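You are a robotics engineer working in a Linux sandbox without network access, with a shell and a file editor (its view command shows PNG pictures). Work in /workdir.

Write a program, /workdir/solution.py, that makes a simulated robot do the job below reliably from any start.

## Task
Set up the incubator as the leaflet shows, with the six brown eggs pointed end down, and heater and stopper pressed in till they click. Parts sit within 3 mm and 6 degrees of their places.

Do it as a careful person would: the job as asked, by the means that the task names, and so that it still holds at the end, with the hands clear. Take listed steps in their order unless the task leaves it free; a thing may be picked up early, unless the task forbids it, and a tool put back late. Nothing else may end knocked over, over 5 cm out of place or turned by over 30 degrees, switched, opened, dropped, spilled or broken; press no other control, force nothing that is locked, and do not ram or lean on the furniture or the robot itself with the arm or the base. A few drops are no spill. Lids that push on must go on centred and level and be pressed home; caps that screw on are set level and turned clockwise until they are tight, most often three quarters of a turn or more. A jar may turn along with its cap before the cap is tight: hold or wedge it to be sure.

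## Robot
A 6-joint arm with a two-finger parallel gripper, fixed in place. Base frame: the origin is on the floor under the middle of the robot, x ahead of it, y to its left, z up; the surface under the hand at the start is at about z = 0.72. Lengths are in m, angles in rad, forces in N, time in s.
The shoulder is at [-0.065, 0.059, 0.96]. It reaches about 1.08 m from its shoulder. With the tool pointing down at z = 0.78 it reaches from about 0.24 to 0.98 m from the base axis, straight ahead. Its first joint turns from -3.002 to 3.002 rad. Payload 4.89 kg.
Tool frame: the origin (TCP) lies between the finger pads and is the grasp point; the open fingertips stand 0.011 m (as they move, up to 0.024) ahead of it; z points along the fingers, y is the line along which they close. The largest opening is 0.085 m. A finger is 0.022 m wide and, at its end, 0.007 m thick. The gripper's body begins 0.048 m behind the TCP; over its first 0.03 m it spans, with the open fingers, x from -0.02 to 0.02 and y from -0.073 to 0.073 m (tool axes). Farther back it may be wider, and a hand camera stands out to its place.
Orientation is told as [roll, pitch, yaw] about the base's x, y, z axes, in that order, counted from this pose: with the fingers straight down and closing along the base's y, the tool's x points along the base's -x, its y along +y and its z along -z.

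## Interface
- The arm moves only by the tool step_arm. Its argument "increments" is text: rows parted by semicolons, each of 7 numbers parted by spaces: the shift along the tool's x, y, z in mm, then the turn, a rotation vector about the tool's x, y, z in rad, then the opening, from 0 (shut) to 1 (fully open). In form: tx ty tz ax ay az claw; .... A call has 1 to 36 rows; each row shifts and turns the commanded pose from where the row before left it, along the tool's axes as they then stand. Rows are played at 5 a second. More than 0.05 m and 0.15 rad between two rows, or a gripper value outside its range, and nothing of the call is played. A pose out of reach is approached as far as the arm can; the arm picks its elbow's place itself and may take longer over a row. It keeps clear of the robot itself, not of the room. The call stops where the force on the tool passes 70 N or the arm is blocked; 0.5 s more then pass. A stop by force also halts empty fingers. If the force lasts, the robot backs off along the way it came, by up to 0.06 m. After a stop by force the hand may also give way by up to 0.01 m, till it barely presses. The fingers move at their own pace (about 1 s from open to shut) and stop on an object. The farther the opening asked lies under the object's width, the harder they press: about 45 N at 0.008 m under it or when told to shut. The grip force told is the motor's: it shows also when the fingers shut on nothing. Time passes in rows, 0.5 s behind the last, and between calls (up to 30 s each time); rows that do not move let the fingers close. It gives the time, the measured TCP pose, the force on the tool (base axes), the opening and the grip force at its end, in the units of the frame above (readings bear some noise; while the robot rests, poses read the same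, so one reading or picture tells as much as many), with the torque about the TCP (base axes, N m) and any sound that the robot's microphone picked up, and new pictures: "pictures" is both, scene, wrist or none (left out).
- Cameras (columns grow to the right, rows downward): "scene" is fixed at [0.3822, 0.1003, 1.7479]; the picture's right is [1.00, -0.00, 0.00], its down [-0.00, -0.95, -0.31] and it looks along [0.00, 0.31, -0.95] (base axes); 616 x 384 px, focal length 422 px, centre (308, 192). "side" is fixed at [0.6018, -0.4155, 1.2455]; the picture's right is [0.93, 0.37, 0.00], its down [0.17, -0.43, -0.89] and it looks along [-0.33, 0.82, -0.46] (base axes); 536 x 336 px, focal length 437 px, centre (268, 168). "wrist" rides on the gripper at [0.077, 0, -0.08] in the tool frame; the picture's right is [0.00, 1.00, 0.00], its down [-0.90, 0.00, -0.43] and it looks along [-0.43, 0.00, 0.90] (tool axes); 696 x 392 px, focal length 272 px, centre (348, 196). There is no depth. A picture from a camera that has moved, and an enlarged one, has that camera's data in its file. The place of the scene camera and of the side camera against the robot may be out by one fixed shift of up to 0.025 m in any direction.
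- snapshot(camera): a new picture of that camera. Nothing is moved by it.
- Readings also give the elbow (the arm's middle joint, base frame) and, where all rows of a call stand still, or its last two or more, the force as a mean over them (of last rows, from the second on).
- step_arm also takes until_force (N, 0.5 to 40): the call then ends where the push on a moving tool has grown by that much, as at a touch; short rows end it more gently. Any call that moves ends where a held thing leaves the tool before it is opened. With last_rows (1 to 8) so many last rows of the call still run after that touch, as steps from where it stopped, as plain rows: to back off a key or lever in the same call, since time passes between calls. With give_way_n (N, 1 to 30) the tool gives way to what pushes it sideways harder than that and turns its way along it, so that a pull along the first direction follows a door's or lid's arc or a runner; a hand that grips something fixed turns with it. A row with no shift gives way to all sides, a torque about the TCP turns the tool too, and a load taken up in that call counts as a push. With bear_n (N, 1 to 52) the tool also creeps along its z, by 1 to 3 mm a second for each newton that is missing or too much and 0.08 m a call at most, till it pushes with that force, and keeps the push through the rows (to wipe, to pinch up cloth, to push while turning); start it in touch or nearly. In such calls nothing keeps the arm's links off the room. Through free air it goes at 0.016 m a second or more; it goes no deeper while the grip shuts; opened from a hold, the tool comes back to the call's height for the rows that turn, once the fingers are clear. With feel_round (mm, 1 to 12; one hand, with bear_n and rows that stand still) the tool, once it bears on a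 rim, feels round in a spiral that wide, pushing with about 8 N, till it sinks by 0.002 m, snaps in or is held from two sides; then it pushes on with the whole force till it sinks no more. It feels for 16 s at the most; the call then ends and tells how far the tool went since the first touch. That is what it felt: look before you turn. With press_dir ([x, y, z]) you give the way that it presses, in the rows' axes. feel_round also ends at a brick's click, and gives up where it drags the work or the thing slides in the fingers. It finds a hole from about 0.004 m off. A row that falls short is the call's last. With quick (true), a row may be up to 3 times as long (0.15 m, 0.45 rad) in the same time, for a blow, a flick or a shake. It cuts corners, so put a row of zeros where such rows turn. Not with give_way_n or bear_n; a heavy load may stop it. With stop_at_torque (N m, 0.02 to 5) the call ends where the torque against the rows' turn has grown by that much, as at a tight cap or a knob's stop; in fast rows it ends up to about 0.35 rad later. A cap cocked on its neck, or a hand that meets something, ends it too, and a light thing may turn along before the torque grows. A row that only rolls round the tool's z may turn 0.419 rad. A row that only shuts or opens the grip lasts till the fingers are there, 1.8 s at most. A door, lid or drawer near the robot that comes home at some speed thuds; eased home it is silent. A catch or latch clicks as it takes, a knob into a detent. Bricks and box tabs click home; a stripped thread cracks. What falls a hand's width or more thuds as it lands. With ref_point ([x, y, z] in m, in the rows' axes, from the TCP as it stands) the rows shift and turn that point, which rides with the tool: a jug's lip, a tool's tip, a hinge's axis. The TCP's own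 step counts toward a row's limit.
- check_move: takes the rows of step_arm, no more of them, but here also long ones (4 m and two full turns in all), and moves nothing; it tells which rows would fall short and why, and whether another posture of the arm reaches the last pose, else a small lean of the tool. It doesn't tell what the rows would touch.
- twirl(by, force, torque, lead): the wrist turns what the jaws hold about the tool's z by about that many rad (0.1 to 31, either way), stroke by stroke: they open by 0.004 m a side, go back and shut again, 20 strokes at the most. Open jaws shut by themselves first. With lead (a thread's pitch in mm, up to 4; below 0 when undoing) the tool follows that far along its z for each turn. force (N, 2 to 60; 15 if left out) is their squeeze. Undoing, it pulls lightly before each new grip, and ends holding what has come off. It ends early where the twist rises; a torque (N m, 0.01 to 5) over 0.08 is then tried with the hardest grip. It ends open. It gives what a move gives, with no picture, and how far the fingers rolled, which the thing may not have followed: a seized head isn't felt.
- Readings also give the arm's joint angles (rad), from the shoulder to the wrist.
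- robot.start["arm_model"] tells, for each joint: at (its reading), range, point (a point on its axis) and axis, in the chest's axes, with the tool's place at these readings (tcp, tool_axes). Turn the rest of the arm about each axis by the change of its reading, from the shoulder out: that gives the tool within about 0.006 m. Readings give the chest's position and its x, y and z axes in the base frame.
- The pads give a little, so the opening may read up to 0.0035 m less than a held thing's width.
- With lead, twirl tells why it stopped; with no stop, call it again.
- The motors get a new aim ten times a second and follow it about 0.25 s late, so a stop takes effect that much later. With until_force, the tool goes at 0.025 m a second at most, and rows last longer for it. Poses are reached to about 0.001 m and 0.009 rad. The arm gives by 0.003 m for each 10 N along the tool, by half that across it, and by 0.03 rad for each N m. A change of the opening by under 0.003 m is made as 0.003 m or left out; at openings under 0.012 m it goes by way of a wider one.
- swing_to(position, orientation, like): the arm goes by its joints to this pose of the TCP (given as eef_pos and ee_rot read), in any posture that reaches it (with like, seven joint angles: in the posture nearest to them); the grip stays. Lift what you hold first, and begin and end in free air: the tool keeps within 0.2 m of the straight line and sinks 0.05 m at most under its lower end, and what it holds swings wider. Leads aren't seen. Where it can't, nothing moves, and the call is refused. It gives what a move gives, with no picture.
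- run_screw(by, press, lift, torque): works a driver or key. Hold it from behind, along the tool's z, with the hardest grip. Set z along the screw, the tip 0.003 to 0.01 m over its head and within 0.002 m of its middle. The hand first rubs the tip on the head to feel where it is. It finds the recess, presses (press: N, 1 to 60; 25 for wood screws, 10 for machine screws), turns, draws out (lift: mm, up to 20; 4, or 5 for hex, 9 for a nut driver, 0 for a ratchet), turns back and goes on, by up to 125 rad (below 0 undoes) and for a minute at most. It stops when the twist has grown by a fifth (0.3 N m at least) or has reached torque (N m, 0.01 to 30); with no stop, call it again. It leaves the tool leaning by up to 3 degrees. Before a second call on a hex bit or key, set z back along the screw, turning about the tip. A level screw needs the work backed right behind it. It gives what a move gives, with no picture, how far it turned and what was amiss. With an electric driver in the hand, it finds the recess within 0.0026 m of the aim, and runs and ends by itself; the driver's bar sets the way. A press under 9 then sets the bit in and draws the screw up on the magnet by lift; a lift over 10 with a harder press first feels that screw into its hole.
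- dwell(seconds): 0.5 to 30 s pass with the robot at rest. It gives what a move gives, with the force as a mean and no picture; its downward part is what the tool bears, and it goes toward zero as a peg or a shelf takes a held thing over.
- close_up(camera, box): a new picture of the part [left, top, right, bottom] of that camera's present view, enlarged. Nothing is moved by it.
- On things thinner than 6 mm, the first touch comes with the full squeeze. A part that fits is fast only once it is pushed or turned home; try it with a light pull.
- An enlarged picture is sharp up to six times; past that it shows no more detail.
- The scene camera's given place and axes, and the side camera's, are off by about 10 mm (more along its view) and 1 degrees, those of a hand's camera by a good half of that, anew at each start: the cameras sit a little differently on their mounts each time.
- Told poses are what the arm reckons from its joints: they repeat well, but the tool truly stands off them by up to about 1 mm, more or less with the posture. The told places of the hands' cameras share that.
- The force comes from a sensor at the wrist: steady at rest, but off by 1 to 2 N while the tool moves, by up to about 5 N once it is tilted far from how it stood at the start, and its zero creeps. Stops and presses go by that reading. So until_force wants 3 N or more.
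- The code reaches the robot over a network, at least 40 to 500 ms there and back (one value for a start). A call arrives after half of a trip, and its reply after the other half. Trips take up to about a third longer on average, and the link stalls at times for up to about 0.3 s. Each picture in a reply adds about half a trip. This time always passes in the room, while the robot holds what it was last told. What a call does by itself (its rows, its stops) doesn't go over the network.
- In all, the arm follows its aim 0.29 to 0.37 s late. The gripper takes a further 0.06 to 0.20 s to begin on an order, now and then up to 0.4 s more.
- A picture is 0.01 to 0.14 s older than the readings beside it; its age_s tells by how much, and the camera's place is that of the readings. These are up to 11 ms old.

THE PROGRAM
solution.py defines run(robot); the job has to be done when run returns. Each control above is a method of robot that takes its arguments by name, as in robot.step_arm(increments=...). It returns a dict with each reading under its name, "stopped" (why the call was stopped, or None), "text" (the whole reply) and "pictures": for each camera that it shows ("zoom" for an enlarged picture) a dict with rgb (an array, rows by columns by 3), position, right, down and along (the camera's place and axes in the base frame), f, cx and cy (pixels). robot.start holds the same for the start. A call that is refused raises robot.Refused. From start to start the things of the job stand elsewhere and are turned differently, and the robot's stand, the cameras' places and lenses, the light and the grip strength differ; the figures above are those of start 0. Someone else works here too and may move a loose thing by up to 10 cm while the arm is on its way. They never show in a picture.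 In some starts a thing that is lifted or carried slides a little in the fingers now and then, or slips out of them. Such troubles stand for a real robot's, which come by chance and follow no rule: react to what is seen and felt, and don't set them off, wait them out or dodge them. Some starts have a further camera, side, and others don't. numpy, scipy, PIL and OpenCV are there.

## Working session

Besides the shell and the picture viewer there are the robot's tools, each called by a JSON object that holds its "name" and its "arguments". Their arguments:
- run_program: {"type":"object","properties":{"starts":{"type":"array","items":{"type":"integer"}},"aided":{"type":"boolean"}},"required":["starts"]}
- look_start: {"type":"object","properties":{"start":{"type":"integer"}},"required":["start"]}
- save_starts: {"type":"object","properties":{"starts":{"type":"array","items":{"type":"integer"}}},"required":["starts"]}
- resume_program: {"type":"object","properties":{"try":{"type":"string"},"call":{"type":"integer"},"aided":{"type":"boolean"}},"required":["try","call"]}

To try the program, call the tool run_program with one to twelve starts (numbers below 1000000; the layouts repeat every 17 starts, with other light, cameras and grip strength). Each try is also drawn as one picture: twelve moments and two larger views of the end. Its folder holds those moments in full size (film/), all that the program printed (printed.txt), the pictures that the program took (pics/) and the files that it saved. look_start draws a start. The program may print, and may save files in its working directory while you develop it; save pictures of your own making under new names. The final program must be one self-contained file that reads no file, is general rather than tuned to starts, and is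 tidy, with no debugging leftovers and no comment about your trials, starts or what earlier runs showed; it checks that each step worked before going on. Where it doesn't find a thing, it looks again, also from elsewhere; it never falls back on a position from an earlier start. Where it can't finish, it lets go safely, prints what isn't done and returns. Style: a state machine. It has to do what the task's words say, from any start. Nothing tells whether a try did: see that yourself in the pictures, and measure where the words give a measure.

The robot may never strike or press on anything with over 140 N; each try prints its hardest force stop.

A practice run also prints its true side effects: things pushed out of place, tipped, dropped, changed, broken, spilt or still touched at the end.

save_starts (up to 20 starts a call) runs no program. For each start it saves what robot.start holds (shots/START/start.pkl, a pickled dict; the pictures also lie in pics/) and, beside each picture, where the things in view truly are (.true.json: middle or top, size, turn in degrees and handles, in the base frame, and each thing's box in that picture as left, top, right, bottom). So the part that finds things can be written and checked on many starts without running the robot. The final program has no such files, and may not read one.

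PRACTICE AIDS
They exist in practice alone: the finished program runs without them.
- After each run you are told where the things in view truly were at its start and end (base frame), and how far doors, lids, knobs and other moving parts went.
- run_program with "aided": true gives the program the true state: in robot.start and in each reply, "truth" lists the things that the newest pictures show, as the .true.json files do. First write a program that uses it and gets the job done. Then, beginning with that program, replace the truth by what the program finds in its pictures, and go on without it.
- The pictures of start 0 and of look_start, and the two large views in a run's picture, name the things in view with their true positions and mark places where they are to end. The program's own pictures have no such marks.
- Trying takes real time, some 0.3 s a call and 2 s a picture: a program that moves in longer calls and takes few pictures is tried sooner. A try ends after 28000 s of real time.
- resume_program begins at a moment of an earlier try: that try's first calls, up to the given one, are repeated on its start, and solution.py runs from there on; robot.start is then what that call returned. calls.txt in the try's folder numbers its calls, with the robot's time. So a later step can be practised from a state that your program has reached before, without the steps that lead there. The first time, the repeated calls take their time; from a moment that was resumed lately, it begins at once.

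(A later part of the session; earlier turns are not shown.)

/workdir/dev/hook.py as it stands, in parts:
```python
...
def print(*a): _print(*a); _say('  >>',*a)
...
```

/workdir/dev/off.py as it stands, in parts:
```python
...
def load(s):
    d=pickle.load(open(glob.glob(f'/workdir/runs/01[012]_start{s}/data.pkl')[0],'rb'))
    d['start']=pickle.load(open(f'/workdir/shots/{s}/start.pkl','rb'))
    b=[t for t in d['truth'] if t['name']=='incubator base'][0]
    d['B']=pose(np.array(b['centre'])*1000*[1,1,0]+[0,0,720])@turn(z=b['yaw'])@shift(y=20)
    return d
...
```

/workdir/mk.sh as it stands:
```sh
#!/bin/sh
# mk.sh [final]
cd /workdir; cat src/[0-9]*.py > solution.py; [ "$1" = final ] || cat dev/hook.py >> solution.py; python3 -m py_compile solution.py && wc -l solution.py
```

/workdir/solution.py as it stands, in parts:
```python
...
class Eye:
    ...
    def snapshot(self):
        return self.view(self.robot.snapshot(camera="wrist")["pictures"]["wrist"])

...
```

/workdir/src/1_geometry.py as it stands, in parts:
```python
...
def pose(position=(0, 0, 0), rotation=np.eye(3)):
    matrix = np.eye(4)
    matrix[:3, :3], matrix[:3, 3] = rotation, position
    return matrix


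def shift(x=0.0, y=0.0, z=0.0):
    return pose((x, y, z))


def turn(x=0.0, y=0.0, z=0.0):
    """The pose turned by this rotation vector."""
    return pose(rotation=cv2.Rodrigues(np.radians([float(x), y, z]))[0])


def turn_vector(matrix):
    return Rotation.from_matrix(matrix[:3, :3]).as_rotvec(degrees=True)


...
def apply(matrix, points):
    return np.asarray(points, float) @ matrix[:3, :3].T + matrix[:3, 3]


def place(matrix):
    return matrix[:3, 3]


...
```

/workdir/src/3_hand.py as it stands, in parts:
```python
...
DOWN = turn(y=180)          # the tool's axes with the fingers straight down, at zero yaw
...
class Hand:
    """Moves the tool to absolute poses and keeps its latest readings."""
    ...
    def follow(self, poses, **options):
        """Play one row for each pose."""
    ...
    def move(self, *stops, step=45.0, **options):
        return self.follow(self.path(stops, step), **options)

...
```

```bash
cd /workdir && awk '/egg sits \[-0.4 -0.2  0.1\]/{f=1} f' runs/020_start30/log.txt | grep -v " base sup" | cut -c1-190 | head -95
```

```text
  >> egg sits [-0.4 -0.2  0.1] off, tilt 0.0 yaw 0.2, support 1.00
CHOOSE call191 t270 egg w84.8/0 
INSPECT call191 t270 egg w84.8/0 
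   fit#186 egg sup 1.00 seen 1.00 at [719.03 244.64 755.61] moved [-0.04  0.48  0.38] tilt 0.0 turned [ 0.   -0.   -0.73]
GRASP call194 t273 egg w84.8/0 lean0 o56 g41.6/12
   fit#187 egg sup 1.00 seen 1.00 at [719.03 244.61 755.66] moved [-0.   -0.03  0.04] tilt 0.0 turned [-0.    0.   -1.24]
   fit#188 egg sup 1.00 seen 1.00 at [718.95 244.55 755.79] moved [-0.07 -0.06  0.13] tilt 0.0 turned [-0.    0.    2.82]
   call198 t280 {'until_force': 5} pos [718.8 244.8 767.3] F [-0.6, 0.1, 0.2] w55.9/0 
CARRY call201 t285 egg w41.3/11 
INSERT call203 t288 egg w40.8/11 
   load#189 [1.00 [-0.    0.59  0.63] -0.0] [1.00 [-1.17  0.53  1.54] 2.6] slide 0.9
   fit#192 egg carrier sup 0.88 seen 0.49 at [570.35 495.1  776.58] moved [-0.2   0.02  0.02] tilt 3.5 turned [-0.13  0.08  0.01]
   fit#193 egg carrier sup 0.88 seen 0.49 at [570.35 495.1  776.6 ] moved [-0.01 -0.    0.01] tilt 3.5 turned [ 0.  0. -0.]
   call209 t296 {'until_force': 7} pos [529.1 535.7 804. ] F [0.2, 0.0, -0.4] w40.8/10 
RELEASE call209 t296 egg w40.8/10 
VERIFY call211 t300 egg w50.0/0 
   fit#196 egg carrier sup 0.68 seen 0.49 at [570.19 496.94 776.67] moved [-0.94  1.11  0.04] tilt 0.3 turned [-2.26 -2.27  0.22]
   fit#197 egg carrier sup 0.68 seen 0.49 at [570.16 496.97 776.7 ] moved [-0.03  0.03  0.04] tilt 0.2 turned [-0.05 -0.04  0.  ]
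   fit#198 egg sup 0.99 seen 0.92 at [529.53 540.14 788.7 ] moved [ 1.73  0.82 -0.25] tilt 12.7 turned [-6.89 10.54 -4.34]
  >> egg sits [-2.8 -3.1  0.4] off, tilt 12.6 yaw -4.4, support 0.99
  >> the egg sits badly
CHOOSE call215 t302 egg w84.8/0 
INSPECT call215 t302 egg w84.8/0 
   fit#199 egg sup 1.00 seen 1.00 at [562.95 225.   747.63] moved [0.3  0.25 0.78] tilt 0.0 turned [ 0.   -0.    0.83]
GRASP call218 t305 egg w84.8/0 lean0 o56 g41.6/12
   fit#200 egg sup 1.00 seen 1.00 at [562.91 225.13 747.71] moved [-0.04  0.14  0.07] tilt 0.0 turned [-0.    0.    0.85]
   fit#201 egg sup 1.00 seen 1.00 at [562.87 225.27 747.71] moved [-0.04  0.14  0.01] tilt 0.0 turned [-0.    0.    0.25]
   call222 t312 {'until_force': 5} pos [562.7 224.3 760. ] F [0.1, -0.1, -0.3] w55.9/0 
CARRY call226 t318 egg w40.5/8 
INSERT call228 t322 egg w40.5/8 
   load#202 [1.00 [-0.    0.47  0.16] 0.0] [1.00 [-0.81  0.44  0.89] 2.3] slide 0.5
   fit#205 egg carrier sup 0.77 seen 0.32 at [569.11 498.27 776.8 ] moved [-0.78  0.69  0.04] tilt 2.2 turned [-1.76 -1.81  0.14]
   fit#206 egg carrier sup 0.79 seen 0.32 at [569.09 498.29 776.85] moved [-0.01  0.02  0.05] tilt 2.4 turned [-0.12 -0.11 -0.  ]
   call234 t328 {'until_force': 7} pos [526.3 541.9 816.1] F [-1.2, -0.5, 1.5] w38.9/2 stopped in row 6: the held thing left the tool; the commanded pose is now the measured one
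  >> insert: a move ended early (lost)
RECOVER call234 t328 egg w38.9/2 
SURVEY call236 t331 egg w56.4/0 
CHOOSE call244 t342 egg w85.3/0 
INSPECT call244 t342 egg w85.3/0 
   fit#231 egg sup 1.00 seen 1.00 at [736.39 168.85 747.55] moved [ 0.42 -0.04  0.92] tilt 0.0 turned [ 0.   -0.   -0.75]
GRASP call247 t353 egg w85.3/0 lean0 o56 g41.6/12
   fit#232 egg sup 1.00 seen 1.00 at [736.43 168.97 747.72] moved [0.04 0.13 0.17] tilt 0.0 turned [0.   0.   0.21]
   fit#233 egg sup 1.00 seen 1.00 at [736.43 169.11 747.81] moved [0.   0.14 0.09] tilt 0.0 turned [0.   0.   0.19]
   call251 t360 {'until_force': 5} pos [736.7 168.9 760.1] F [-0.7, 0.4, 0.7] w56.4/0 
CARRY call254 t365 egg w40.8/9 
INSERT call256 t368 egg w40.8/9 
   load#234 [1.00 [0.  0.  0.3] 0.0] [0.98 [-0.74  0.01  1.05] 2.6] slide 0.3
   fit#237 egg carrier sup 0.42 seen 0.37 at [569.61 502.33 777.04] moved [0.17 4.43 0.03] tilt 3.5 turned [-0.05 -1.3   0.14]
   fit#238 egg carrier sup 0.42 seen 0.36 at [569.65 502.41 777.06] moved [0.03 0.08 0.02] tilt 3.8 turned [-0.24 -0.25  0.04]
   call262 t376 {'until_force': 7} pos [526.1 540.4 808.7] F [-1.9, 2.4, 1.7] w41.3/10 stopped in row 12: F
INSERT call263 t378 egg w41.3/10 
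   load#239 [0.54 [0.07 0.75 4.91] 0.0] [0.56 [1.08 0.51 5.02] 10.5] slide 5.0
  >> the egg has slid 5 mm in the fingers
CARRY call264 t378 egg w41.3/10 
INSERT call266 t380 egg w41.3/10 
   load#240 [0.65 [-0.    0.05 -0.1 ] 0.0] [0.70 [-2.08 -1.62  2.24] 20.4] slide 0.1
   fit#243 egg carrier sup 0.71 seen 0.34 at [570.64 496.91 776.88] moved [ 1.24 -0.61 -0.11] tilt 0.2 turned [1.84 1.79 1.22]
   fit#244 egg carrier sup 0.68 seen 0.34 at [570.63 496.92 776.79] moved [-0.01  0.01 -0.09] tilt 0.4 turned [0.22 0.15 0.09]
   call272 t386 {'until_force': 7} pos [526.8 537.5 824.8] F [1.8, 0.1, 1.5] w41.3/10 stopped in row 7: F
INSERT call273 t388 egg w41.3/10 
   load#245 [0.44 [-0.    0.43  0.03] 0.0] [0.62 [-2.15 -1.62  2.86] 19.4] slide 12.3
  >> the egg has slid 12 mm in the fingers
CARRY call274 t388 egg w41.3/10 
INSERT call276 t391 egg w41.3/10 
   load#246 [0.65 [0.18 0.7  0.52] 0.0] [0.62 [-1.71  0.17  1.88] 4.2] slide 0.9
   fit#249 egg carrier sup 0.67 seen 0.39 at [571.53 497.38 776.84] moved [ 0.43  0.19 -0.12] tilt 0.2 turned [-0.16  0.14  1.6 ]
   fit#250 egg carrier sup 0.68 seen 0.39 at [571.57 497.38 776.75] moved [ 0.04 -0.01 -0.09] tilt 0.2 turned [ 0.   -0.02  0.03]
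   call281 t398 {'until_force': 7} pos [519.4 535.7 809.4] F [-2.0, 0.9, 3.2] w40.8/11 
RELEASE call281 t398 egg w40.8/11 
VERIFY call283 t402 egg w49.1/0 
   fit#253 egg carrier sup 0.67 seen 0.45 at [571.42 497.09 776.63] moved [ 0.17  0.09 -0.  ] tilt 0.2 turned [-0.05 -0.07 -2.2 ]
   fit#254 egg carrier sup 0.67 seen 0.45 at [571.42 497.09 776.63] moved [ 0.  0. -0.] tilt 0.2 turned [-0.01  0.01 -0.02]
   fit#255 egg sup 0.95 seen 0.88 at [530.01 540.69 788.77] moved [1.53 1.71 0.09] tilt 10.4 turned [-10.13   2.24 -11.33]
  >> egg sits [ 1.5 -2.7  0.5] off, tilt 10.3 yaw -11.4, support 0.95
  >> the egg sits badly
CHOOSE call287 t404 egg w85.3/0 
INSPECT call287 t404 egg w85.3/0 
   fit#256 egg sup 1.00 seen 1.00 at [529.77 541.34 790.05] moved [-0.23  0.64  1.28] tilt 0.0 turned [ 0.   -0.   -0.37]
GRASP call290 t406 egg w85.3/0 lean0 o56 g41.6/12
   fit#257 egg sup 0.96 seen 1.00 at [529.47 540.82 788.88] moved [-0.31 -0.52 -1.17] tilt 12.0 turned [-10.59   5.61  -0.84]
   fit#258 egg sup 0.92 seen 0.92 at [529.72 540.9  788.48] moved [ 0.26  0.08 -0.4 ] tilt 12.0 turned [-0.    0.   -0.62]
   call294 t414 {'until_force': 5} pos [531.  543.1 801.7] F [-0.7, 0.4, 0.4] w56.4/0 
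CARRY call297 t419 egg w40.8/9 
INSERT call299 t421 egg w40.8/9 
   load#259 [1.00 [-0.01  0.39  1.15] 0.0] [1.00 [-0.07  0.38  1.32] 0.9] slide 1.2
   fit#262 egg carrier sup 0.73 seen 0.37 at [571.21 497.14 776.69] moved [-0.08 -0.14  0.  ] tilt 0.2 turned [0.15 0.   0.16]
   fit#263 egg carrier sup 0.73 seen 0.37 at [571.21 497.14 776.69] moved [-0. -0.  0.] tilt 0.2 turned [ 0.01  0.   -0.01]
   call303 t427 {'until_force': 7} pos [528.4 538.8 802.4] F [-0.4, 0.1, 1.1] w40.8/8 
RELEASE call303 t427 egg w40.8/8 
VERIFY call305 t430 egg w50.0/0 
   fit#266 egg carrier sup 0.68 seen 0.48 at [570.95 497.32 776.59] moved [-0.24  0.15 -0.  ] tilt 0.1 turned [-0.08  0.    1.36]
   fit#267 egg carrier sup 0.68 seen 0.48 at [570.95 497.31 776.59] moved [ 0. -0. -0.] tilt 0.1 turned [ 0.   -0.01  0.01]
   fit#268 egg sup 0.98 seen 1.00 at [527.52 538.45 789.2 ] moved [0.61 0.42 0.51] tilt 0.1 turned [-0.    0.   -1.21]
  >> egg sits [0.3 0.7 0.5] off, tilt 0.0 yaw -1.2, support 0.98
CHOOSE call309 t432 egg w85.3/0 
```

```bash
cd /workdir && cat dev/replay.py; cat dev/off.py; nproc; free -g | head -2
```

```text
exec(open('/workdir/dev/off.py').read())
PARTS={p.name:p for p in [*NAMES.values(),HOOP,LEAFLET]}
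def solid_of(r,b): return Solid(r,b)
class Run:
    def __init__(s,name):
        s.dir=sorted(glob.glob(f'/workdir/runs/*{name}'))[-1]; s.log,s.raw=pickle.load(open(s.dir+'/fits.pkl','rb'))
    def view(s,k):
        r=s.raw[k]; v=View(dict(r,rgb=cv2.imdecode(r['png'],1)),r['frame'],hand=[(solid_of(a,b),c) for a,b,c in r['hand']]); v.camera=r['camera']; return v
    def fit(s,i):
        f=dict(s.log[i]); f['views']=[s.view(k) for k in f['views']]; f['others']=[(solid_of(a,b),c) for a,b,c in f['others']]; f['part']=PARTS[f['part']]; return types.SimpleNamespace(**f)
def overlay(f,at=None,part=None):
    part=part or f.part; at=f.at if at is None else at; ims=[]
    for v in f.views:
        im=v.rgb.astype(np.uint8).copy(); t=Trace(part,at,v,f.others)
        if len(t.points):
            t.match(at,.5); miss,_=t.misses(apply(at,t.points)); ok=(t.weights>0)&(abs(miss)<max(.35,.8/t.scale))
            for p,o in zip(t.pixels,ok): cv2.circle(im,(int(round(p[0]*16)),int(round(p[1]*16))),20,(0,255,0) if o else (255,0,0),-1,cv2.LINE_AA,4)
        ims.append(im)
    return ims
if __name__=='__main__' and len(sys.argv)>2 and sys.argv[0].endswith('replay.py'):
    r=Run(sys.argv[1]); ims=[im for i in sys.argv[2:] for im in overlay(r.fit(int(i)))]
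    sheet(ims,2 if len(ims)<=4 else 3,scale=1 if len(ims)<=4 else .8)
# offline harness: python3 -c "exec(open('dev/off.py').read()); ..."
import glob, pickle, json, time, sys, types
exec(''.join(open(f).read() for f in sorted(glob.glob('/workdir/src/[0-9]*.py'))))
from PIL import Image
np.set_printoptions(precision=2,suppress=True,linewidth=200)
NAMES={'incubator base':BASE,'blue water pot':POT,'stem thermometer':THERMOMETER,'brown egg':EGG,'clear dome':DOME,'white egg carrier':CARRIER,'black drive shaft':SHAFT,'yellow heater':HEATER,'blue filler stopper':STOPPER,'wooden egg stand':STAND,'incubator parts board':BOARD}
def load(s):
    d=pickle.load(open(glob.glob(f'/workdir/runs/01[012]_start{s}/data.pkl')[0],'rb'))
    d['start']=pickle.load(open(f'/workdir/shots/{s}/start.pkl','rb'))
    b=[t for t in d['truth'] if t['name']=='incubator base'][0]
    d['B']=pose(np.array(b['centre'])*1000*[1,1,0]+[0,0,720])@turn(z=b['yaw'])@shift(y=20)
    return d
def views_of(d,tag,mount):
    return [View(l,l['frame'],mount,[(gripper(round(l['opening'])),l['hand'])]) for l in d['log'] if l['tag']==tag]
def draw(view,things,colour=(0,255,0),img=None,others=(),k=1):
    img=cv2.resize(view.rgb.astype(np.uint8),None,fx=k,fy=k,interpolation=cv2.INTER_CUBIC) if img is None else img
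    for part,at in things:
        t=Trace(part,at,view,others)
        for p in (view.project(apply(at,t.points))+.5)*k-.5: cv2.circle(img,(int(round(p[0]*16)),int(round(p[1]*16))),12,colour,-1,cv2.LINE_AA,4)
    return img
def sheet(ims,cols,out='/workdir/m.png',scale=1):
    h=max(i.shape[0] for i in ims);w=max(i.shape[1] for i in ims)
    W=np.zeros((h*((len(ims)+cols-1)//cols),w*cols,3),np.uint8)
    for k,i in enumerate(ims):
        if i.ndim==2: i=np.dstack([i]*3)
        W[h*(k//cols):h*(k//cols)+i.shape[0],w*(k%cols):w*(k%cols)+i.shape[1]]=np.clip(i,0,255)
    if scale!=1: W=cv2.resize(W,None,fx=scale,fy=scale,interpolation=cv2.INTER_AREA)
    Image.fromarray(W).save(out)
def cal_of(d):
    if d['start'] is load14['start'] if False else False: pass
    return d['base'],d['mount']
def true_things(d):
    out=[]
    for t in d['truth']:
        if t['name'] not in NAMES: continue
        p=NAMES[t['name']]; c=1000*np.array(t['centre']); h=1000*t['size'][2]
        if p is BASE: at=d['B']
        elif t['tilt']<20: at=pose(c-[0,0,h/2])@turn(z=t['yaw'])
        else: at=None
        out.append((p,c,at,t))
    return out
2
               total        used        free      shared  buff/cache   available
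Mem:               3           0           3           0           0           3
```

```bash
cd /workdir; awk '/GRASP/{n++} n>=1' runs/020_start24/log.txt | grep -v " base sup" | cut -c1-170 | head -52 | grep -v "^INSERT"; echo; awk '/GRASP/{n++} n>=2' runs/020_start28/log.txt | grep -v " base sup" | cut -c1-170 | head -40| grep -v "^INSERT"
```

```text
GRASP call23 t40 water pot w85.3/0 lean0 o70 g55.7/3.5
   fit#108 water pot sup 0.96 seen 0.95 at [267.94 376.37 730.98] moved [-0.01 -0.12  0.06] tilt 0.0 turned [ 0.   -0.   -0.01]
   fit#109 water pot sup 0.91 seen 0.91 at [267.89 376.2  731.05] moved [-0.05 -0.17  0.07] tilt 0.0 turned [ 0.   -0.   -0.06]
   call27 t46 {'until_force': 5} pos [268.6 376.8 753.6] F [-0.1, 0.0, -0.4] w70.4/0 
CARRY call32 t52 water pot w56.0/18 
   load#110 [0.98 [0.   0.69 0.53] -0.0] [0.97 [-0.93  0.78  1.22] -0.6] slide 0.9
   call38 t60 {'until_force': 7} pos [464.2 462.5 772.9] F [0.3, 0.4, 0.1] w56.0/18 stopped in row 9: F
   load#113 [0.95 [-0.    0.02  0.01] -0.0] [0.95 [-0.9   0.08  0.66] -0.8] slide 0.0
   call44 t68 {'until_force': 7} pos [462.3 463.2 772.9] F [0.0, 0.0, 0.6] w56.0/18 stopped in row 9: F
   load#116 [0.98 [-0.    0.01 -0.03] -0.0] [0.94 [-0.88  0.08  0.63] -0.7] slide 0.0
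   call49 t74 {'until_force': 7} pos [464.7 462.2 773.1] F [0.1, 0.2, 0.5] w56.0/18 stopped in row 10: F
   load#119 [0.94 [-0.   -0.02 -0.08] -0.0] [0.92 [-0.97  0.09  0.67] -1.0] slide 0.1
   call56 t82 {'until_force': 7} pos [464.3 463.7 772.8] F [-0.5, 0.2, 0.2] w56.0/18 stopped in row 10: F
   load#122 [0.95 [-0.    0.02 -0.01] -0.0] [0.95 [-0.95  0.11  0.72] -1.0] slide 0.0
   call61 t89 {'until_force': 7} pos [462.8 461.9 772.8] F [0.0, 0.4, 0.7] w56.0/18 stopped in row 10: F
   load#125 [0.98 [-0.    0.01 -0.  ] -0.0] [0.95 [-0.89  0.06  0.65] -1.0] slide 0.0
   call66 t95 {'until_force': 7} pos [462.  464.8 773.1] F [0.3, 0.0, 0.2] w56.0/18 stopped in row 9: F
   load#128 [0.98 [-0.   -0.01  0.02] -0.0] [0.94 [-0.94  0.11  0.71] -1.0] slide 0.0
   call71 t102 {'until_force': 7} pos [464.9 461.4 772.9] F [0.2, 0.1, 0.3] w56.0/18 stopped in row 10: F
   load#131 [0.95 [-0.   -0.03 -0.05] -0.0] [0.94 [-0.92 -0.01  0.68] -1.1] slide 0.1
  >> the water pot does not go in
SET_ASIDE call73 t104 water pot w56.0/18 
   load#132 [0.92 [-0.   -0.    0.03] -0.0] [0.95 [-0.89 -0.05  0.81] -2.3] slide 0.0
   call76 t112 {'until_force': 4} pos [599.6 525.6 754.1] F [0.2, -0.5, 0.3] w56.0/18 stopped in row 18: F
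CHOOSE call78 t115 water pot w64.0/0 
INSPECT call78 t115 water pot w64.0/0 
   fit#133 water pot sup 0.97 seen 1.00 at [336.64 339.77 731.1 ] moved [0.21 2.12 3.42] tilt 0.0 turned [-0.    0.    0.07]
GRASP call81 t118 water pot w85.3/0 lean0 o70 g55.7/6
   fit#134 water pot sup 0.98 seen 0.95 at [336.53 339.67 731.29] moved [-0.1 -0.1  0.2] tilt 0.0 turned [0.   0.   0.01]
   fit#135 water pot sup 1.00 seen 0.91 at [336.41 339.52 731.38] moved [-0.13 -0.15  0.09] tilt 0.0 turned [0.   0.   0.02]
   call85 t124 {'until_force': 5} pos [337.2 339.1 750.3] F [-0.1, 0.1, -0.1] w70.0/0 
CARRY call90 t130 water pot w56.0/18 
   load#136 [0.65 [-0.    0.57  0.41] 0.0] [0.92 [-1.7   0.81  1.76] -2.1] slide 3.3
  >> the water pot has slid 3 mm in the fingers
   call97 t139 {'until_force': 7} pos [462.8 463.4 768.9] F [0.0, 0.4, 0.7] w56.0/18 stopped in row 10: F
   load#139 [0.97 [-0.01  0.15  0.16] -0.0] [0.95 [-0.19  0.15  0.24] -0.2] slide 0.2
   call102 t146 {'until_force': 7} pos [461.8 464.5 768.7] F [0.1, 0.0, 0.3] w56.0/19 stopped in row 10: F
   load#142 [0.94 [ 0.   -0.04 -0.07] -0.0] [0.95 [-0.1  -0.08 -0.2 ] 1.2] slide 0.1
   call107 t152 {'until_force': 7} pos [463.4 462.4 763.2] F [0.0, 0.2, 0.2] w56.0/19 
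RELEASE call107 t152 water pot w56.0/19 
VERIFY call109 t156 water pot w64.0/0 

GRASP call45 t72 water pot w85.2/0 lean0 o70 g55.7/6
   fit#119 water pot sup 0.97 seen 0.95 at [371.42 277.59 730.56] moved [-0.21  0.04 -0.1 ] tilt 0.0 turned [-0.   -0.    0.03]
   fit#120 water pot sup 0.97 seen 0.91 at [371.2  277.62 730.53] moved [-0.22  0.03 -0.03] tilt 0.0 turned [ 0.   -0.    0.04]
   call49 t79 {'until_force': 5} pos [371.9 277.3 748.9] F [0.0, 0.2, 0.0] w70.0/0 
CARRY call52 t84 water pot w56.0/17 
   load#121 [0.78 [ 0.01 -0.23  2.61] 0.0] [0.95 [-1.29 -0.21  3.38] -0.3] slide 2.6
  >> the water pot has slid 3 mm in the fingers
   call60 t94 {'until_force': 7} pos [466.8 460.  773.1] F [-0.1, 0.6, 0.6] w56.0/18 stopped in row 5: F
   load#124 [0.55 [ 0.02 -0.14  5.14] -0.0] [0.91 [-0.4   0.01  6.3 ] -14.0] slide 10.8
  >> the water pot has slid 11 mm in the fingers
CARRY call62 t96 water pot w56.0/18 
   load#125 [1.00 [-0.06 -0.04  0.26] -0.0] [1.00 [-0.41 -0.02  0.45] 1.3] slide 0.3
   call68 t104 {'until_force': 7} pos [470.1 457.2 774.4] F [-0.6, -0.1, 0.1] w56.0/18 stopped in row 10: F
   load#128 [0.92 [ 0.07 -0.01 -0.28] 0.0] [1.00 [ 0.05 -0.02 -0.09] 1.9] slide 0.3
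   call73 t110 {'until_force': 7} pos [471.5 455.3 776. ] F [-0.3, 0.1, 1.0] w56.0/18 stopped in row 7: F
   load#131 [0.98 [-0.02  0.03  0.1 ] 0.0] [1.00 [-0.18  0.04  0.3 ] 2.7] slide 0.1
   call78 t117 {'until_force': 7} pos [471.9 456.7 775.9] F [-0.2, 0.3, 1.4] w56.0/18 stopped in row 8: F
   load#134 [0.98 [ 0.01 -0.02 -0.03] 0.0] [1.00 [-0.21 -0.    0.24] 2.7] slide 0.0
   call83 t123 {'until_force': 7} pos [470.3 455.6 775.9] F [-0.7, 0.2, 0.6] w56.0/17 stopped in row 8: F
   load#137 [0.98 [ 0.    0.   -0.01] 0.0] [1.00 [0.02 0.01 0.06] 0.8] slide 0.0
   call88 t130 {'until_force': 7} pos [469.3 457.7 774.2] F [-0.7, -0.2, 0.5] w56.0/18 stopped in row 9: F
   load#140 [0.89 [ 0.03 -0.03 -0.12] 0.0] [1.00 [0.08 0.02 0.04] 1.5] slide 0.1
   call94 t138 {'until_force': 7} pos [472.9 454.5 776. ] F [-0.3, 0.4, 0.6] w56.0/18 stopped in row 7: F
   load#143 [0.88 [ 0.   -0.03 -0.01] 0.0] [1.00 [0.1  0.01 0.07] 1.4] slide 0.0
  >> the water pot does not go in
SET_ASIDE call96 t140 water pot w56.0/18 
   load#144 [0.88 [ 0.01  0.01 -0.04] 0.0] [1.00 [-0.14  0.06  0.18] 3.2] slide 0.0
   call99 t150 {'until_force': 4} pos [276.6 741.7 756.9] F [0.5, -0.1, 1.3] w56.0/17 stopped in row 17: F
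CHOOSE call101 t154 water pot w64.0/0 
INSPECT call101 t154 water pot w64.0/0 
   fit#145 water pot sup 1.00 seen 1.00 at [273.34 736.4  730.27] moved [ 0.09  0.32 -0.1 ] tilt 0.0 turned [-0.    0.    0.06]
```

```bash
cd /workdir && awk '/GRASP.*heater/{n++} n>=1' runs/020_start28/log.txt | grep -v " base sup" | cut -c1-170 | head -62 | grep -v "^INSERT" | grep -v "load#2[6-9]"; for d in runs/019_* runs/020_*; do echo $d $(awk '/^CARRY/{p=$4" "$5; n=0} /^INSERT/{n++} /^(RELEASE|SET_ASIDE)/{printf "%s:%d ", substr($4,1,5)substr($5,1,3), n}' $d/log.txt); done; python3 -c "
import json;print(json.load(open('shots/0/pics/000_wrist.true.json')) if 0 else '')"; ls shots/0 shots/0/pics; head -c 700 shots/0/pics/*scene*.true.json
```

```text
GRASP call333 t478 heater w85.2/0 lean0 o70 g56/10
   fit#260 heater sup 0.89 seen 1.00 at [238.68 464.99 741.72] moved [-0.14 -0.07 -0.07] tilt 0.0 turned [-0.   -0.    0.52]
   fit#261 heater sup 0.80 seen 1.00 at [238.54 464.91 741.68] moved [-0.14 -0.08 -0.04] tilt 0.0 turned [-0.   -0.   -0.19]
   call337 t485 {'until_force': 5} pos [238.2 465.2 757.1] F [0.2, -0.3, 0.2] w70.0/0 
CARRY call340 t490 heater w54.4/36 
   fit#265 dome sup 0.83 seen 0.57 at [500.14 426.95 806.4 ] moved [ 0.25  0.19 -0.05] tilt 0.2 turned [-0. -0.  0.]
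   fit#266 dome sup 0.84 seen 0.57 at [500.15 426.95 806.36] moved [ 0.   -0.   -0.04] tilt 0.2 turned [ 0.   -0.    0.01]
   call346 t497 {'until_force': 7} pos [500.  427.2 886.9] F [0.1, -0.5, 2.0] w54.0/37 stopped in row 10: F
   fit#270 dome sup 0.83 seen 0.59 at [499.89 426.89 806.39] moved [-0.26 -0.06  0.03] tilt 0.2 turned [ 0. -0. -0.]
   fit#271 dome sup 0.83 seen 0.59 at [499.89 426.89 806.41] moved [-0.   -0.    0.02] tilt 0.2 turned [ 0. -0. -0.]
   call352 t506 {'until_force': 7} pos [498.8 427.3 886.7] F [0.8, -0.2, 1.1] w54.0/36 stopped in row 10: F
   fit#275 dome sup 0.86 seen 0.56 at [499.16 427.07 806.41] moved [-0.73  0.18  0.02] tilt 0.2 turned [-0. -0.  0.]
   fit#276 dome sup 0.86 seen 0.56 at [499.15 427.08 806.43] moved [-0.01  0.    0.02] tilt 0.2 turned [-0. -0.  0.]
   call357 t513 {'until_force': 7} pos [500.1 428.6 886.7] F [0.3, -0.5, 1.0] w54.0/37 stopped in row 10: F
   fit#280 dome sup 0.82 seen 0.57 at [500.26 428.07 806.37] moved [ 1.1   0.99 -0.05] tilt 0.2 turned [ 0.   -0.   -0.01]
   fit#281 dome sup 0.80 seen 0.57 at [500.29 428.09 806.33] moved [ 0.03  0.02 -0.03] tilt 0.2 turned [ 0.   -0.   -0.01]
   call363 t520 {'until_force': 7} pos [499.5 428.1 886.7] F [1.2, -1.3, 1.3] w54.0/37 stopped in row 9: F
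   fit#285 dome sup 0.87 seen 0.57 at [499.57 427.9  806.32] moved [-0.69 -0.17 -0.05] tilt 0.2 turned [-0.   -0.    0.02]
   fit#286 dome sup 0.87 seen 0.57 at [499.56 427.89 806.28] moved [-0.01 -0.   -0.03] tilt 0.2 turned [-0.   -0.    0.02]
   call370 t530 {'until_force': 7} pos [500.  427.  886.6] F [-0.1, -0.7, 1.3] w54.0/36 stopped in row 10: F
   fit#290 dome sup 0.89 seen 0.59 at [499.64 426.55 806.47] moved [ 0.08 -1.35  0.15] tilt 0.2 turned [-0.  0. -0.]
   fit#291 dome sup 0.88 seen 0.59 at [499.65 426.52 806.58] moved [ 0.   -0.02  0.11] tilt 0.2 turned [-0. -0. -0.]
   call375 t537 {'until_force': 7} pos [498.3 426.6 886.9] F [3.2, -0.5, 1.6] w54.0/36 stopped in row 10: F
   fit#295 dome sup 0.85 seen 0.53 at [499.2  426.86 806.45] moved [-0.44  0.32 -0.02] tilt 0.2 turned [-0.   -0.   -0.01]
   fit#296 dome sup 0.88 seen 0.53 at [499.2  426.86 806.43] moved [-0.    0.   -0.02] tilt 0.2 turned [-0.   -0.   -0.01]
   call382 t546 {'until_force': 7} pos [500.9 428.3 886.7] F [-0.5, -0.6, 1.0] w54.0/37 stopped in row 10: F
  >> the heater does not go in
SET_ASIDE call384 t548 heater w54.0/36 
   call387 t554 {'until_force': 4} pos [386.9 567.4 758.4] F [0.3, -0.1, 0.5] w54.0/37 stopped in row 11: F
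CHOOSE call389 t558 heater w64.4/0 
INSPECT call389 t558 heater w64.4/0 
   fit#299 heater sup 1.00 seen 1.00 at [387.02 567.39 736.08] moved [-0.42  0.26 -6.74] tilt 0.0 turned [-0.    0.    1.85]
GRASP call392 t559 heater w85.2/0 lean0 o70 g56/10
   fit#300 heater sup 0.94 seen 1.00 at [386.86 567.6  735.69] moved [-0.15  0.21 -0.39] tilt 0.0 turned [-0.    0.   -0.16]
   fit#301 heater sup 0.87 seen 1.00 at [386.71 567.8  735.54] moved [-0.15  0.21 -0.15] tilt 0.0 turned [-0.   -0.   -3.21]
   call396 t566 {'until_force': 5} pos [387.3 567.8 751.4] F [0.2, -0.1, 0.6] w70.4/0 
CARRY call399 t571 heater w56.0/37 
   load#302 [0.83 [-0.    0.75  0.26] 0.0] [0.83 [-0.37  0.74  0.28] 0.1] slide 0.8
   fit#305 dome sup 0.84 seen 0.56 at [500.88 427.77 806.46] moved [1.68 0.91 0.03] tilt 0.2 turned [-0.  0.  0.]
   fit#306 dome sup 0.84 seen 0.56 at [500.92 427.79 806.48] moved [0.03 0.02 0.02] tilt 0.2 turned [-0.  0.  0.]
   call407 t582 {'until_force': 7} pos [500.7 427.4 880.1] F [-0.2, -0.4, 4.1] w56.0/37 
RELEASE call407 t582 heater w56.0/37 
VERIFY call409 t586 heater w64.0/0 
   fit#309 dome sup 0.38 seen 0.86 at [500.31 427.09 806.42] moved [-0.57 -0.68 -0.04] tilt 0.2 turned [-0.    0.   -0.02]
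runs/019_start0 waterpot:1 waterpot:1 drivesha:1 eggcar:1 eggw40:1 eggw40:1 eggw40:1 eggw41:1 eggw41:1 eggw41:1 domew50:1 heatew54:1 thermw33:0 thermw33:1 stoppw21:1
runs/019_start1 waterpot:1 waterpot:1 drivesha:1 eggcar:1 eggw41:1 eggw40:1 eggw40:1 eggw41:1 eggw41:1 eggw41:1 domew52:1 heatew55:1 thermw33:1 stoppw21:1
runs/020_start19 waterpot:1 waterpot:1 drivesha:1 eggcar:1 eggw40:1 eggw39:1 eggw41:1 eggw40:1 eggw41:1 eggw40:1 domew51:1 heatew56:1 thermw33:0 thermw33:1 stoppw21:1
runs/020_start21 waterpot:1 waterpot:0 waterpot:1 drivesha:1 eggcar:1 eggw41:1 eggw41:1 eggw40:1 eggw40:1 eggw37:1
runs/020_start23 waterpot:1 waterpot:1 drivesha:1 eggcar:1 eggw41:1 eggw41:1 eggw40:1 eggw40:1 eggw40:1 eggw41:1 domew51:1 heatew55:1 thermw34:1 stoppw22:1
runs/020_start24 waterpot:8 waterpot:3 waterpot:1 drivesha:1 eggcar:1 eggw41:1 eggw41:1 eggw40:1 eggw41:1 eggw41:1 eggw40:1 domew50:1 heatew56:1 thermw34:1 stoppw21:1
runs/020_start25 waterpot:1 waterpot:1 drivesha:1 eggcar:1 eggw40:1 eggw41:1 eggw41:1 eggw40:1 eggw40:1 eggw40:1 domew52:1 heatew56:1
runs/020_start26 waterpot:1 waterpot:2 drivesha:1 eggcar:1 eggw41:1 eggw40:1 eggw40:1 eggw41:1 eggw40:1 eggw40:1 domew52:1 heatew55:1
runs/020_start28 waterpot:1 waterpot:7 waterpot:1 drivesha:1 eggcar:1 eggw41:1 eggw40:1 eggw41:1 eggw40:1 eggw40:1 eggw40:1 domew50:1 heatew54:8 heatew56:1 thermw34:1 stoppw22:1
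runs/020_start30 waterpot:1 waterpot:1 drivesha:1 eggcar:1 eggw40:1 eggw41:1 eggw40:1 eggw40:1 eggw40:1 eggw40:1

shots/0:
pics
start.pkl

shots/0/pics:
000_scene.json
000_scene.png
000_scene.true.json
000_side.json
000_side.png
000_side.true.json
000_wrist.json
000_wrist.png
000_wrist.true.json
{"time_s": 0.0, "things": [{"name": "incubator base", "centre": [0.38, 0.448, 0.744], "size": [0.2, 0.24, 0.048], "yaw": -45.0, "tilt": 0, "foot_top_z": [0.72, 0.768], "box": [262, 142, 357, 235]}, {"name": "blue water pot", "centre": [0.257, 0.331, 0.73], "size": [0.034, 0.056, 0.021], "yaw": 159.0, "tilt": 0, "foot_top_z": [0.72, 0.741], "box": [251, 220, 272, 246]}, {"name": "blue water pot", "centre": [0.469, 0.581, 0.73], "size": [0.034, 0.056, 0.021], "yaw": -123.0, "tilt": 0, "foot_top_z": [0.72, 0.741], "box": [333, 130, 357, 152]}, {"name": "stem thermometer", "centre": [0.159, 0.398, 0.737], "size": [0.034, 0.034, 0.072], "yaw": 11.0, "tilt": 90, "foot_top_z": [0.72, 0.754], "box":
```

```bash
cd /workdir && grep -E "fit#11[12] |fit#11[45] |fit#13[78] |fit#14[0134] " runs/020_start24/log.txt | cut -c1-150; python3 dev/replay.py 020_start24 110 112 136 144
```

```text
   fit#111 base sup 0.98 seen 0.61 at [415.68 483.04 744.17] moved [ 0.48 -0.13 -0.07] tilt 0.0 turned [-0.  0. -0.]
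   fit#112 base sup 0.98 seen 0.61 at [415.69 483.04 744.13] moved [ 0.01 -0.   -0.04] tilt 0.0 turned [-0.  0. -0.]
   fit#114 base sup 1.00 seen 0.60 at [415.34 483.05 744.24] moved [-0.34  0.    0.07] tilt 0.0 turned [-0.  0. -0.]
   fit#115 base sup 1.00 seen 0.60 at [415.34 483.05 744.28] moved [-0.    0.    0.04] tilt 0.0 turned [-0.  0. -0.]
   fit#137 base sup 0.98 seen 0.61 at [415.55 483.22 744.16] moved [ 0.33  0.   -0.17] tilt 0.0 turned [ 0.    0.   -0.01]
   fit#138 base sup 0.99 seen 0.61 at [415.56 483.21 744.05] moved [ 0.01 -0.   -0.11] tilt 0.0 turned [ 0.  0. -0.]
   fit#140 base sup 0.99 seen 0.63 at [415.52 483.17 744.21] moved [-0.03 -0.05  0.16] tilt 0.0 turned [0. 0. 0.]
   fit#141 base sup 0.99 seen 0.63 at [415.52 483.17 744.31] moved [-0.   0.   0.1] tilt 0.0 turned [ 0.  0. -0.]
   fit#143 base sup 0.98 seen 0.63 at [415.24 482.87 744.27] moved [-0.28 -0.3   0.05] tilt 0.0 turned [ 0.    0.   -0.01]
   fit#144 base sup 0.98 seen 0.63 at [415.24 482.87 744.3 ] moved [-0.   -0.01  0.03] tilt 0.0 turned [ 0.  0. -0.]
```

View /workdir/m.png

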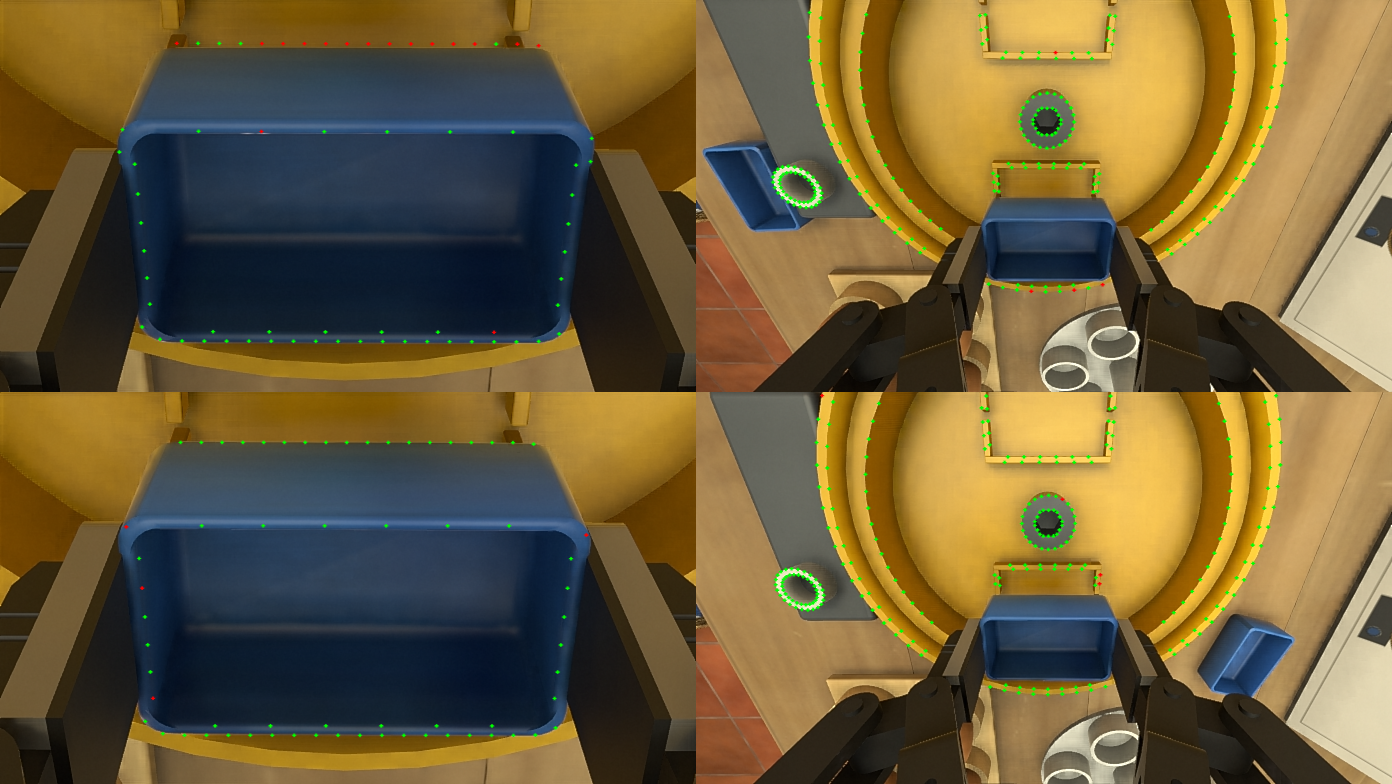

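```bash
cd /workdir && cat src/1_geometry.py src/2_parts.py src/3_hand.py > solution.py && cat >> solution.py <<'EOF'

np.set_printoptions(precision=2,suppress=True,linewidth=200)
def run(robot):
    h=Hand(robot); h._trim_aim=lambda:None
    A=pose((450,420,900))@turn(z=20)@DOWN
    h.move(A); out=open('x.txt','w')
    def rep(tag): print(tag,place(h.aim)-place(A),place(h.pose)-place(A),turn_vector(h.aim@inv(A)),turn_vector(h.pose@inv(A)),file=out)
    rep('0')
    for x in list(np.arange(.2,2.5,.2))+list(np.arange(2.2,0,-.2)):
        h.follow([shift(x=x)@A]); rep('x')
    for z in np.arange(0,-6,-.5):
        h.follow([shift(z=z)@A]); rep('z')
    h.follow([A])
    for a in np.arange(0,1.3,.15):
        h.follow([A@turn(y=a)]); rep('r')
    h.follow([A]); rep('0')
    for k in range(4):
        h.follow([shift(z=-3*k-j)@A for j in (1,2,3)],until_force=7); rep('uf')
    for k in range(3):
        h.follow([h.aim]*3); rep('still')
    for k in range(3):
        h.follow([shift(x=.3)@h.aim],give_way_n=5); rep('gw')
EOF
```

```text
(no output)
```

{"name": "run_program", "arguments": {"starts": [24], "aided": true}}

```text
start 24: the program ran to its end; ended at 56 s after 57 calls; force stops 0; side effects: none; picture: runs/021_start24/film.png
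truly, at the start (base frame, m): incubator base middle [0.415, 0.483, 0.744], turned -45.0 degrees; blue water pot middle [0.268, 0.376, 0.73], turned 42.0 degrees; blue water pot middle [0.336, 0.34, 0.73], turned 48.0 degrees; stem thermometer middle [0.108, 0.499, 0.737], turned 123.0 degrees; brown egg middle [0.438, 0.291, 0.755], turned -45.0 degrees; brown egg middle [0.484, 0.337, 0.755], turned -45.0 degrees; clear dome middle [0.32, 0.722, 0.77], turned -53.0 degrees; brown egg middle [0.531, 0.291, 0.755], turned -45.0 degrees; brown egg middle [0.46, 0.169, 0.747], turned -159.0 degrees; white egg carrier middle [0.655, 0.382, 0.74], turned -25.0 degrees; brown egg middle [0.615, 0.183, 0.747], turned 33.0 degrees; black drive shaft middle [0.29, 0.53, 0.761], turned -46.0 degrees; brown egg middle [0.484, 0.244, 0.755], turned -45.0 degrees; yellow heater middle [0.2, 0.617, 0.742], turned -160.0 degrees; blue filler stopper middle [0.142, 0.546, 0.731], turned -109.0 degrees; wooden egg stand middle [0.508, 0.267, 0.732], turned -45.0 degrees
truly, at the end (base frame, m): incubator base middle [0.415, 0.483, 0.744], turned -45.0 degrees; blue water pot middle [0.268, 0.376, 0.73], turned 42.0 degrees; blue water pot middle [0.336, 0.34, 0.73], turned 48.0 degrees; stem thermometer middle [0.108, 0.499, 0.737], turned 123.0 degrees; brown egg middle [0.438, 0.291, 0.755], turned -45.0 degrees; brown egg middle [0.484, 0.337, 0.755], turned -45.0 degrees; clear dome middle [0.32, 0.722, 0.77], turned -53.0 degrees; brown egg middle [0.531, 0.291, 0.755], turned -45.0 degrees; brown egg middle [0.46, 0.169, 0.747], turned -159.0 degrees; white egg carrier middle [0.655, 0.382, 0.74], turned -25.0 degrees; brown egg middle [0.615, 0.183, 0.747], turned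 33.0 degrees; black drive shaft middle [0.29, 0.53, 0.761], turned -46.0 degrees; brown egg middle [0.484, 0.244, 0.755], turned -45.0 degrees; yellow heater middle [0.2, 0.617, 0.742], turned -160.0 degrees; blue filler stopper middle [0.142, 0.546, 0.731], turned -109.0 degrees; wooden egg stand middle [0.508, 0.267, 0.732], turned -45.0 degrees
```

```bash
cd /workdir && cat runs/021_start24/x.txt; ./mk.sh
```

```text
0 [0. 0. 0.] [-0.1 -0.3 -0.6] [ 0. -0. -0.] [-0.11  0.14  0.05]
x [0.2 0.  0. ] [ 1.1 -0.4 -0.2] [ 0. -0. -0.] [-0.04  0.11 -0.06]
x [0.4 0.  0. ] [ 1.1 -0.4 -0.3] [ 0. -0. -0.] [-0.04  0.11 -0.06]
x [0.6 0.  0. ] [ 1.1 -0.4 -0.2] [ 0. -0. -0.] [-0.04  0.11 -0.06]
x [0.8 0.  0. ] [ 1.1 -0.4 -0.3] [ 0. -0. -0.] [-0.04  0.11 -0.06]
x [1. 0. 0.] [ 1.1 -0.4 -0.2] [ 0. -0. -0.] [-0.04  0.11 -0.06]
x [1.2 0.  0. ] [ 1.9 -0.3 -0.4] [ 0. -0. -0.] [-0.04  0.11 -0.06]
x [1.4 0.  0. ] [ 1.8 -0.2 -0.3] [ 0. -0. -0.] [-0.04  0.11 -0.06]
x [1.6 0.  0. ] [ 1.8 -0.2 -0.3] [ 0. -0. -0.] [-0.04  0.11 -0.06]
x [1.8 0.  0. ] [ 1.8 -0.2 -0.3] [ 0. -0. -0.] [-0.04  0.11 -0.06]
x [2. 0. 0.] [ 2.8 -0.3 -0.4] [ 0. -0. -0.] [-0.04  0.11 -0.06]
x [2.2 0.  0. ] [ 2.8 -0.3 -0.4] [ 0. -0. -0.] [-0.04  0.11 -0.06]
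x [2.4 0.  0. ] [ 2.8 -0.2 -0.4] [ 0. -0. -0.] [-0.04  0.11 -0.06]
x [2.2 0.  0. ] [ 2.8 -0.2 -0.4] [ 0. -0. -0.] [-0.04  0.11 -0.06]
x [2. 0. 0.] [ 2.8 -0.3 -0.4] [ 0. -0. -0.] [-0.04  0.11 -0.06]
x [1.8 0.  0. ] [ 2.8 -0.2 -0.4] [ 0. -0. -0.] [-0.04  0.11 -0.06]
x [1.6 0.  0. ] [ 2.  -0.2 -0.4] [ 0. -0. -0.] [-0.04  0.11 -0.06]
x [1.4 0.  0. ] [ 2.  -0.2 -0.4] [ 0. -0. -0.] [-0.04  0.11 -0.06]
x [1.2 0.  0. ] [ 2.  -0.2 -0.4] [ 0. -0. -0.] [-0.04  0.11 -0.06]
x [1. 0. 0.] [ 2.  -0.2 -0.4] [ 0. -0. -0.] [-0.04  0.11 -0.06]
x [0.8 0.  0. ] [ 2.  -0.2 -0.4] [ 0. -0. -0.] [-0.04  0.11 -0.06]
x [0.6 0.  0. ] [ 0.8 -0.3 -0.5] [ 0. -0. -0.] [-0.04  0.11 -0.06]
x [0.4 0.  0. ] [ 0.8 -0.3 -0.5] [ 0. -0. -0.] [-0.04  0.11 -0.06]
x [0.2 0.  0. ] [ 0.8 -0.3 -0.5] [ 0. -0. -0.] [-0.04  0.11 -0.06]
z [0. 0. 0.] [ 0.8 -0.3 -0.5] [ 0. -0. -0.] [-0.04  0.11 -0.06]
z [ 0.   0.  -0.5] [ 0.8 -0.3 -0.5] [ 0. -0. -0.] [-0.04  0.11 -0.06]
z [ 0.  0. -1.] [ 0.7 -0.3 -1.2] [ 0. -0. -0.] [-0.04  0.11 -0.06]
z [ 0.   0.  -1.5] [ 0.7 -0.3 -1.2] [ 0. -0. -0.] [-0.04  0.11 -0.06]
z [ 0.  0. -2.] [ 0.8 -0.1 -2.4] [ 0. -0. -0.] [-0.04  0.11 -0.06]
z [ 0.   0.  -2.5] [ 0.8 -0.1 -2.4] [ 0. -0. -0.] [-0.04  0.11 -0.06]
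z [ 0.  0. -3.] [ 1.  -0.3 -3.2] [ 0. -0. -0.] [-0.04  0.11 -0.06]
z [ 0.   0.  -3.5] [ 1.  -0.3 -3.3] [ 0. -0. -0.] [-0.04  0.11 -0.06]
z [ 0.  0. -4.] [ 0.7 -0.2 -4.2] [ 0. -0. -0.] [-0.04  0.11 -0.06]
z [ 0.   0.  -4.5] [ 0.7 -0.2 -4.2] [ 0. -0. -0.] [-0.04  0.11 -0.06]
z [ 0.  0. -5.] [ 1.  -0.5 -5.2] [ 0. -0. -0.] [-0.04  0.11 -0.06]
z [ 0.   0.  -5.5] [ 0.9 -0.5 -5.2] [ 0. -0. -0.] [-0.04  0.11 -0.06]
r [0. 0. 0.] [ 1.  -0.6 -0.3] [ 0. -0. -0.] [-0.04  0.11 -0.06]
r [0. 0. 0.] [ 1.  -0.5 -0.3] [-0.05  0.14 -0.  ] [-0.04  0.11 -0.06]
r [0. 0. 0.] [ 1.  -0.6 -0.3] [-0.1   0.28 -0.  ] [-0.04  0.11 -0.06]
r [0. 0. 0.] [ 1.1 -0.5 -0.3] [-0.15  0.42  0.  ] [-0.01  0.54 -0.12]
r [0. 0. 0.] [ 1.1 -0.6 -0.3] [-0.21  0.56 -0.  ] [-0.03  0.6  -0.12]
r [0. 0. 0.] [ 1.1 -0.6 -0.3] [-0.26  0.7  -0.  ] [-0.03  0.6  -0.12]
r [0. 0. 0.] [ 1.1 -0.6 -0.3] [-0.31  0.85 -0.  ] [-0.03  0.6  -0.12]
r [0. 0. 0.] [ 0.1 -0.2 -0.1] [-0.36  0.99  0.  ] [-0.52  1.09 -0.12]
r [0. 0. 0.] [ 0.1 -0.3 -0.2] [-0.41  1.13 -0.  ] [-0.52  1.09 -0.12]
0 [0. 0. 0.] [ 1.  -0.5 -0.3] [ 0. -0. -0.] [-0.04  0.11 -0.12]
uf [ 0.  0. -3.] [ 1.1 -0.3 -3.2] [ 0. -0. -0.] [-0.04  0.11 -0.12]
uf [ 0.  0. -6.] [ 0.  -0.2 -6.2] [ 0. -0. -0.] [-0.04  0.11 -0.12]
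uf [ 0.  0. -9.] [ 0.  -0.2 -9.1] [ 0. -0. -0.] [-0.04  0.11 -0.12]
uf [  0.   0. -12.] [ -0.1  -0.3 -12.4] [ 0. -0. -0.] [-0.04  0.11 -0.12]
still [  0.   0. -12.] [ -0.1  -0.3 -12.3] [ 0. -0. -0.] [-0.04  0.11 -0.12]
still [  0.   0. -12.] [ -0.1  -0.3 -12.3] [ 0. -0. -0.] [-0.04  0.11 -0.12]
still [  0.   0. -12.] [ -0.1  -0.3 -12.3] [ 0. -0. -0.] [-0.04  0.11 -0.12]
gw [  0.3   0.  -12. ] [  1.2  -0.4 -12.2] [ 0. -0. -0.] [-0.04  0.11 -0.12]
gw [  0.6   0.  -12. ] [  1.1  -0.4 -12.2] [ 0. -0. -0.] [-0.04  0.11 -0.12]
gw [  0.9   0.  -12. ] [  1.1  -0.4 -12.2] [ 0. -0. -0.] [-0.04  0.11 -0.12]
1806 solution.py
```

```bash
cd /workdir && cat src/1_geometry.py src/2_parts.py src/3_hand.py > solution.py && cat >> solution.py <<'EOF'

np.set_printoptions(precision=2,suppress=True,linewidth=200)
def run(robot):
    import pickle
    st=robot.start
    if 'arm_model' not in st: st.update({k:v for k,v in pickle.load(open('/workdir/shots/24/start.pkl','rb')).items() if k=='arm_model'})
    h=Hand(robot); h.asked=52.7; out=open('x.txt','w')
    A=h.pose.copy(); A[:3,3]=(463,463,776); print(turn_vector(A@DOWN),file=out)
    B=pose((463.6,463.4,0))@turn(z=-45)
    h.follow([A])
    for i in range(-3,4):
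      for j in range(-3,4):
        if abs(i)+abs(j)>4: continue
        P=shift(i,j)@A
        h.follow([P]); up=h.pose.copy()
        m=h.follow([shift(z=-k)@P for k in range(1,8)],until_force=4)
        print(i,j,'above',apply(inv(B),place(up))[:2],'end',apply(inv(B),place(h.pose)),m.name,h.force,file=out)
        h.follow([shift(z=776-h.aim[2,3])@h.aim]*2)
    robot.snapshot(camera='wrist')
EOF
```

```text
(no output)
```

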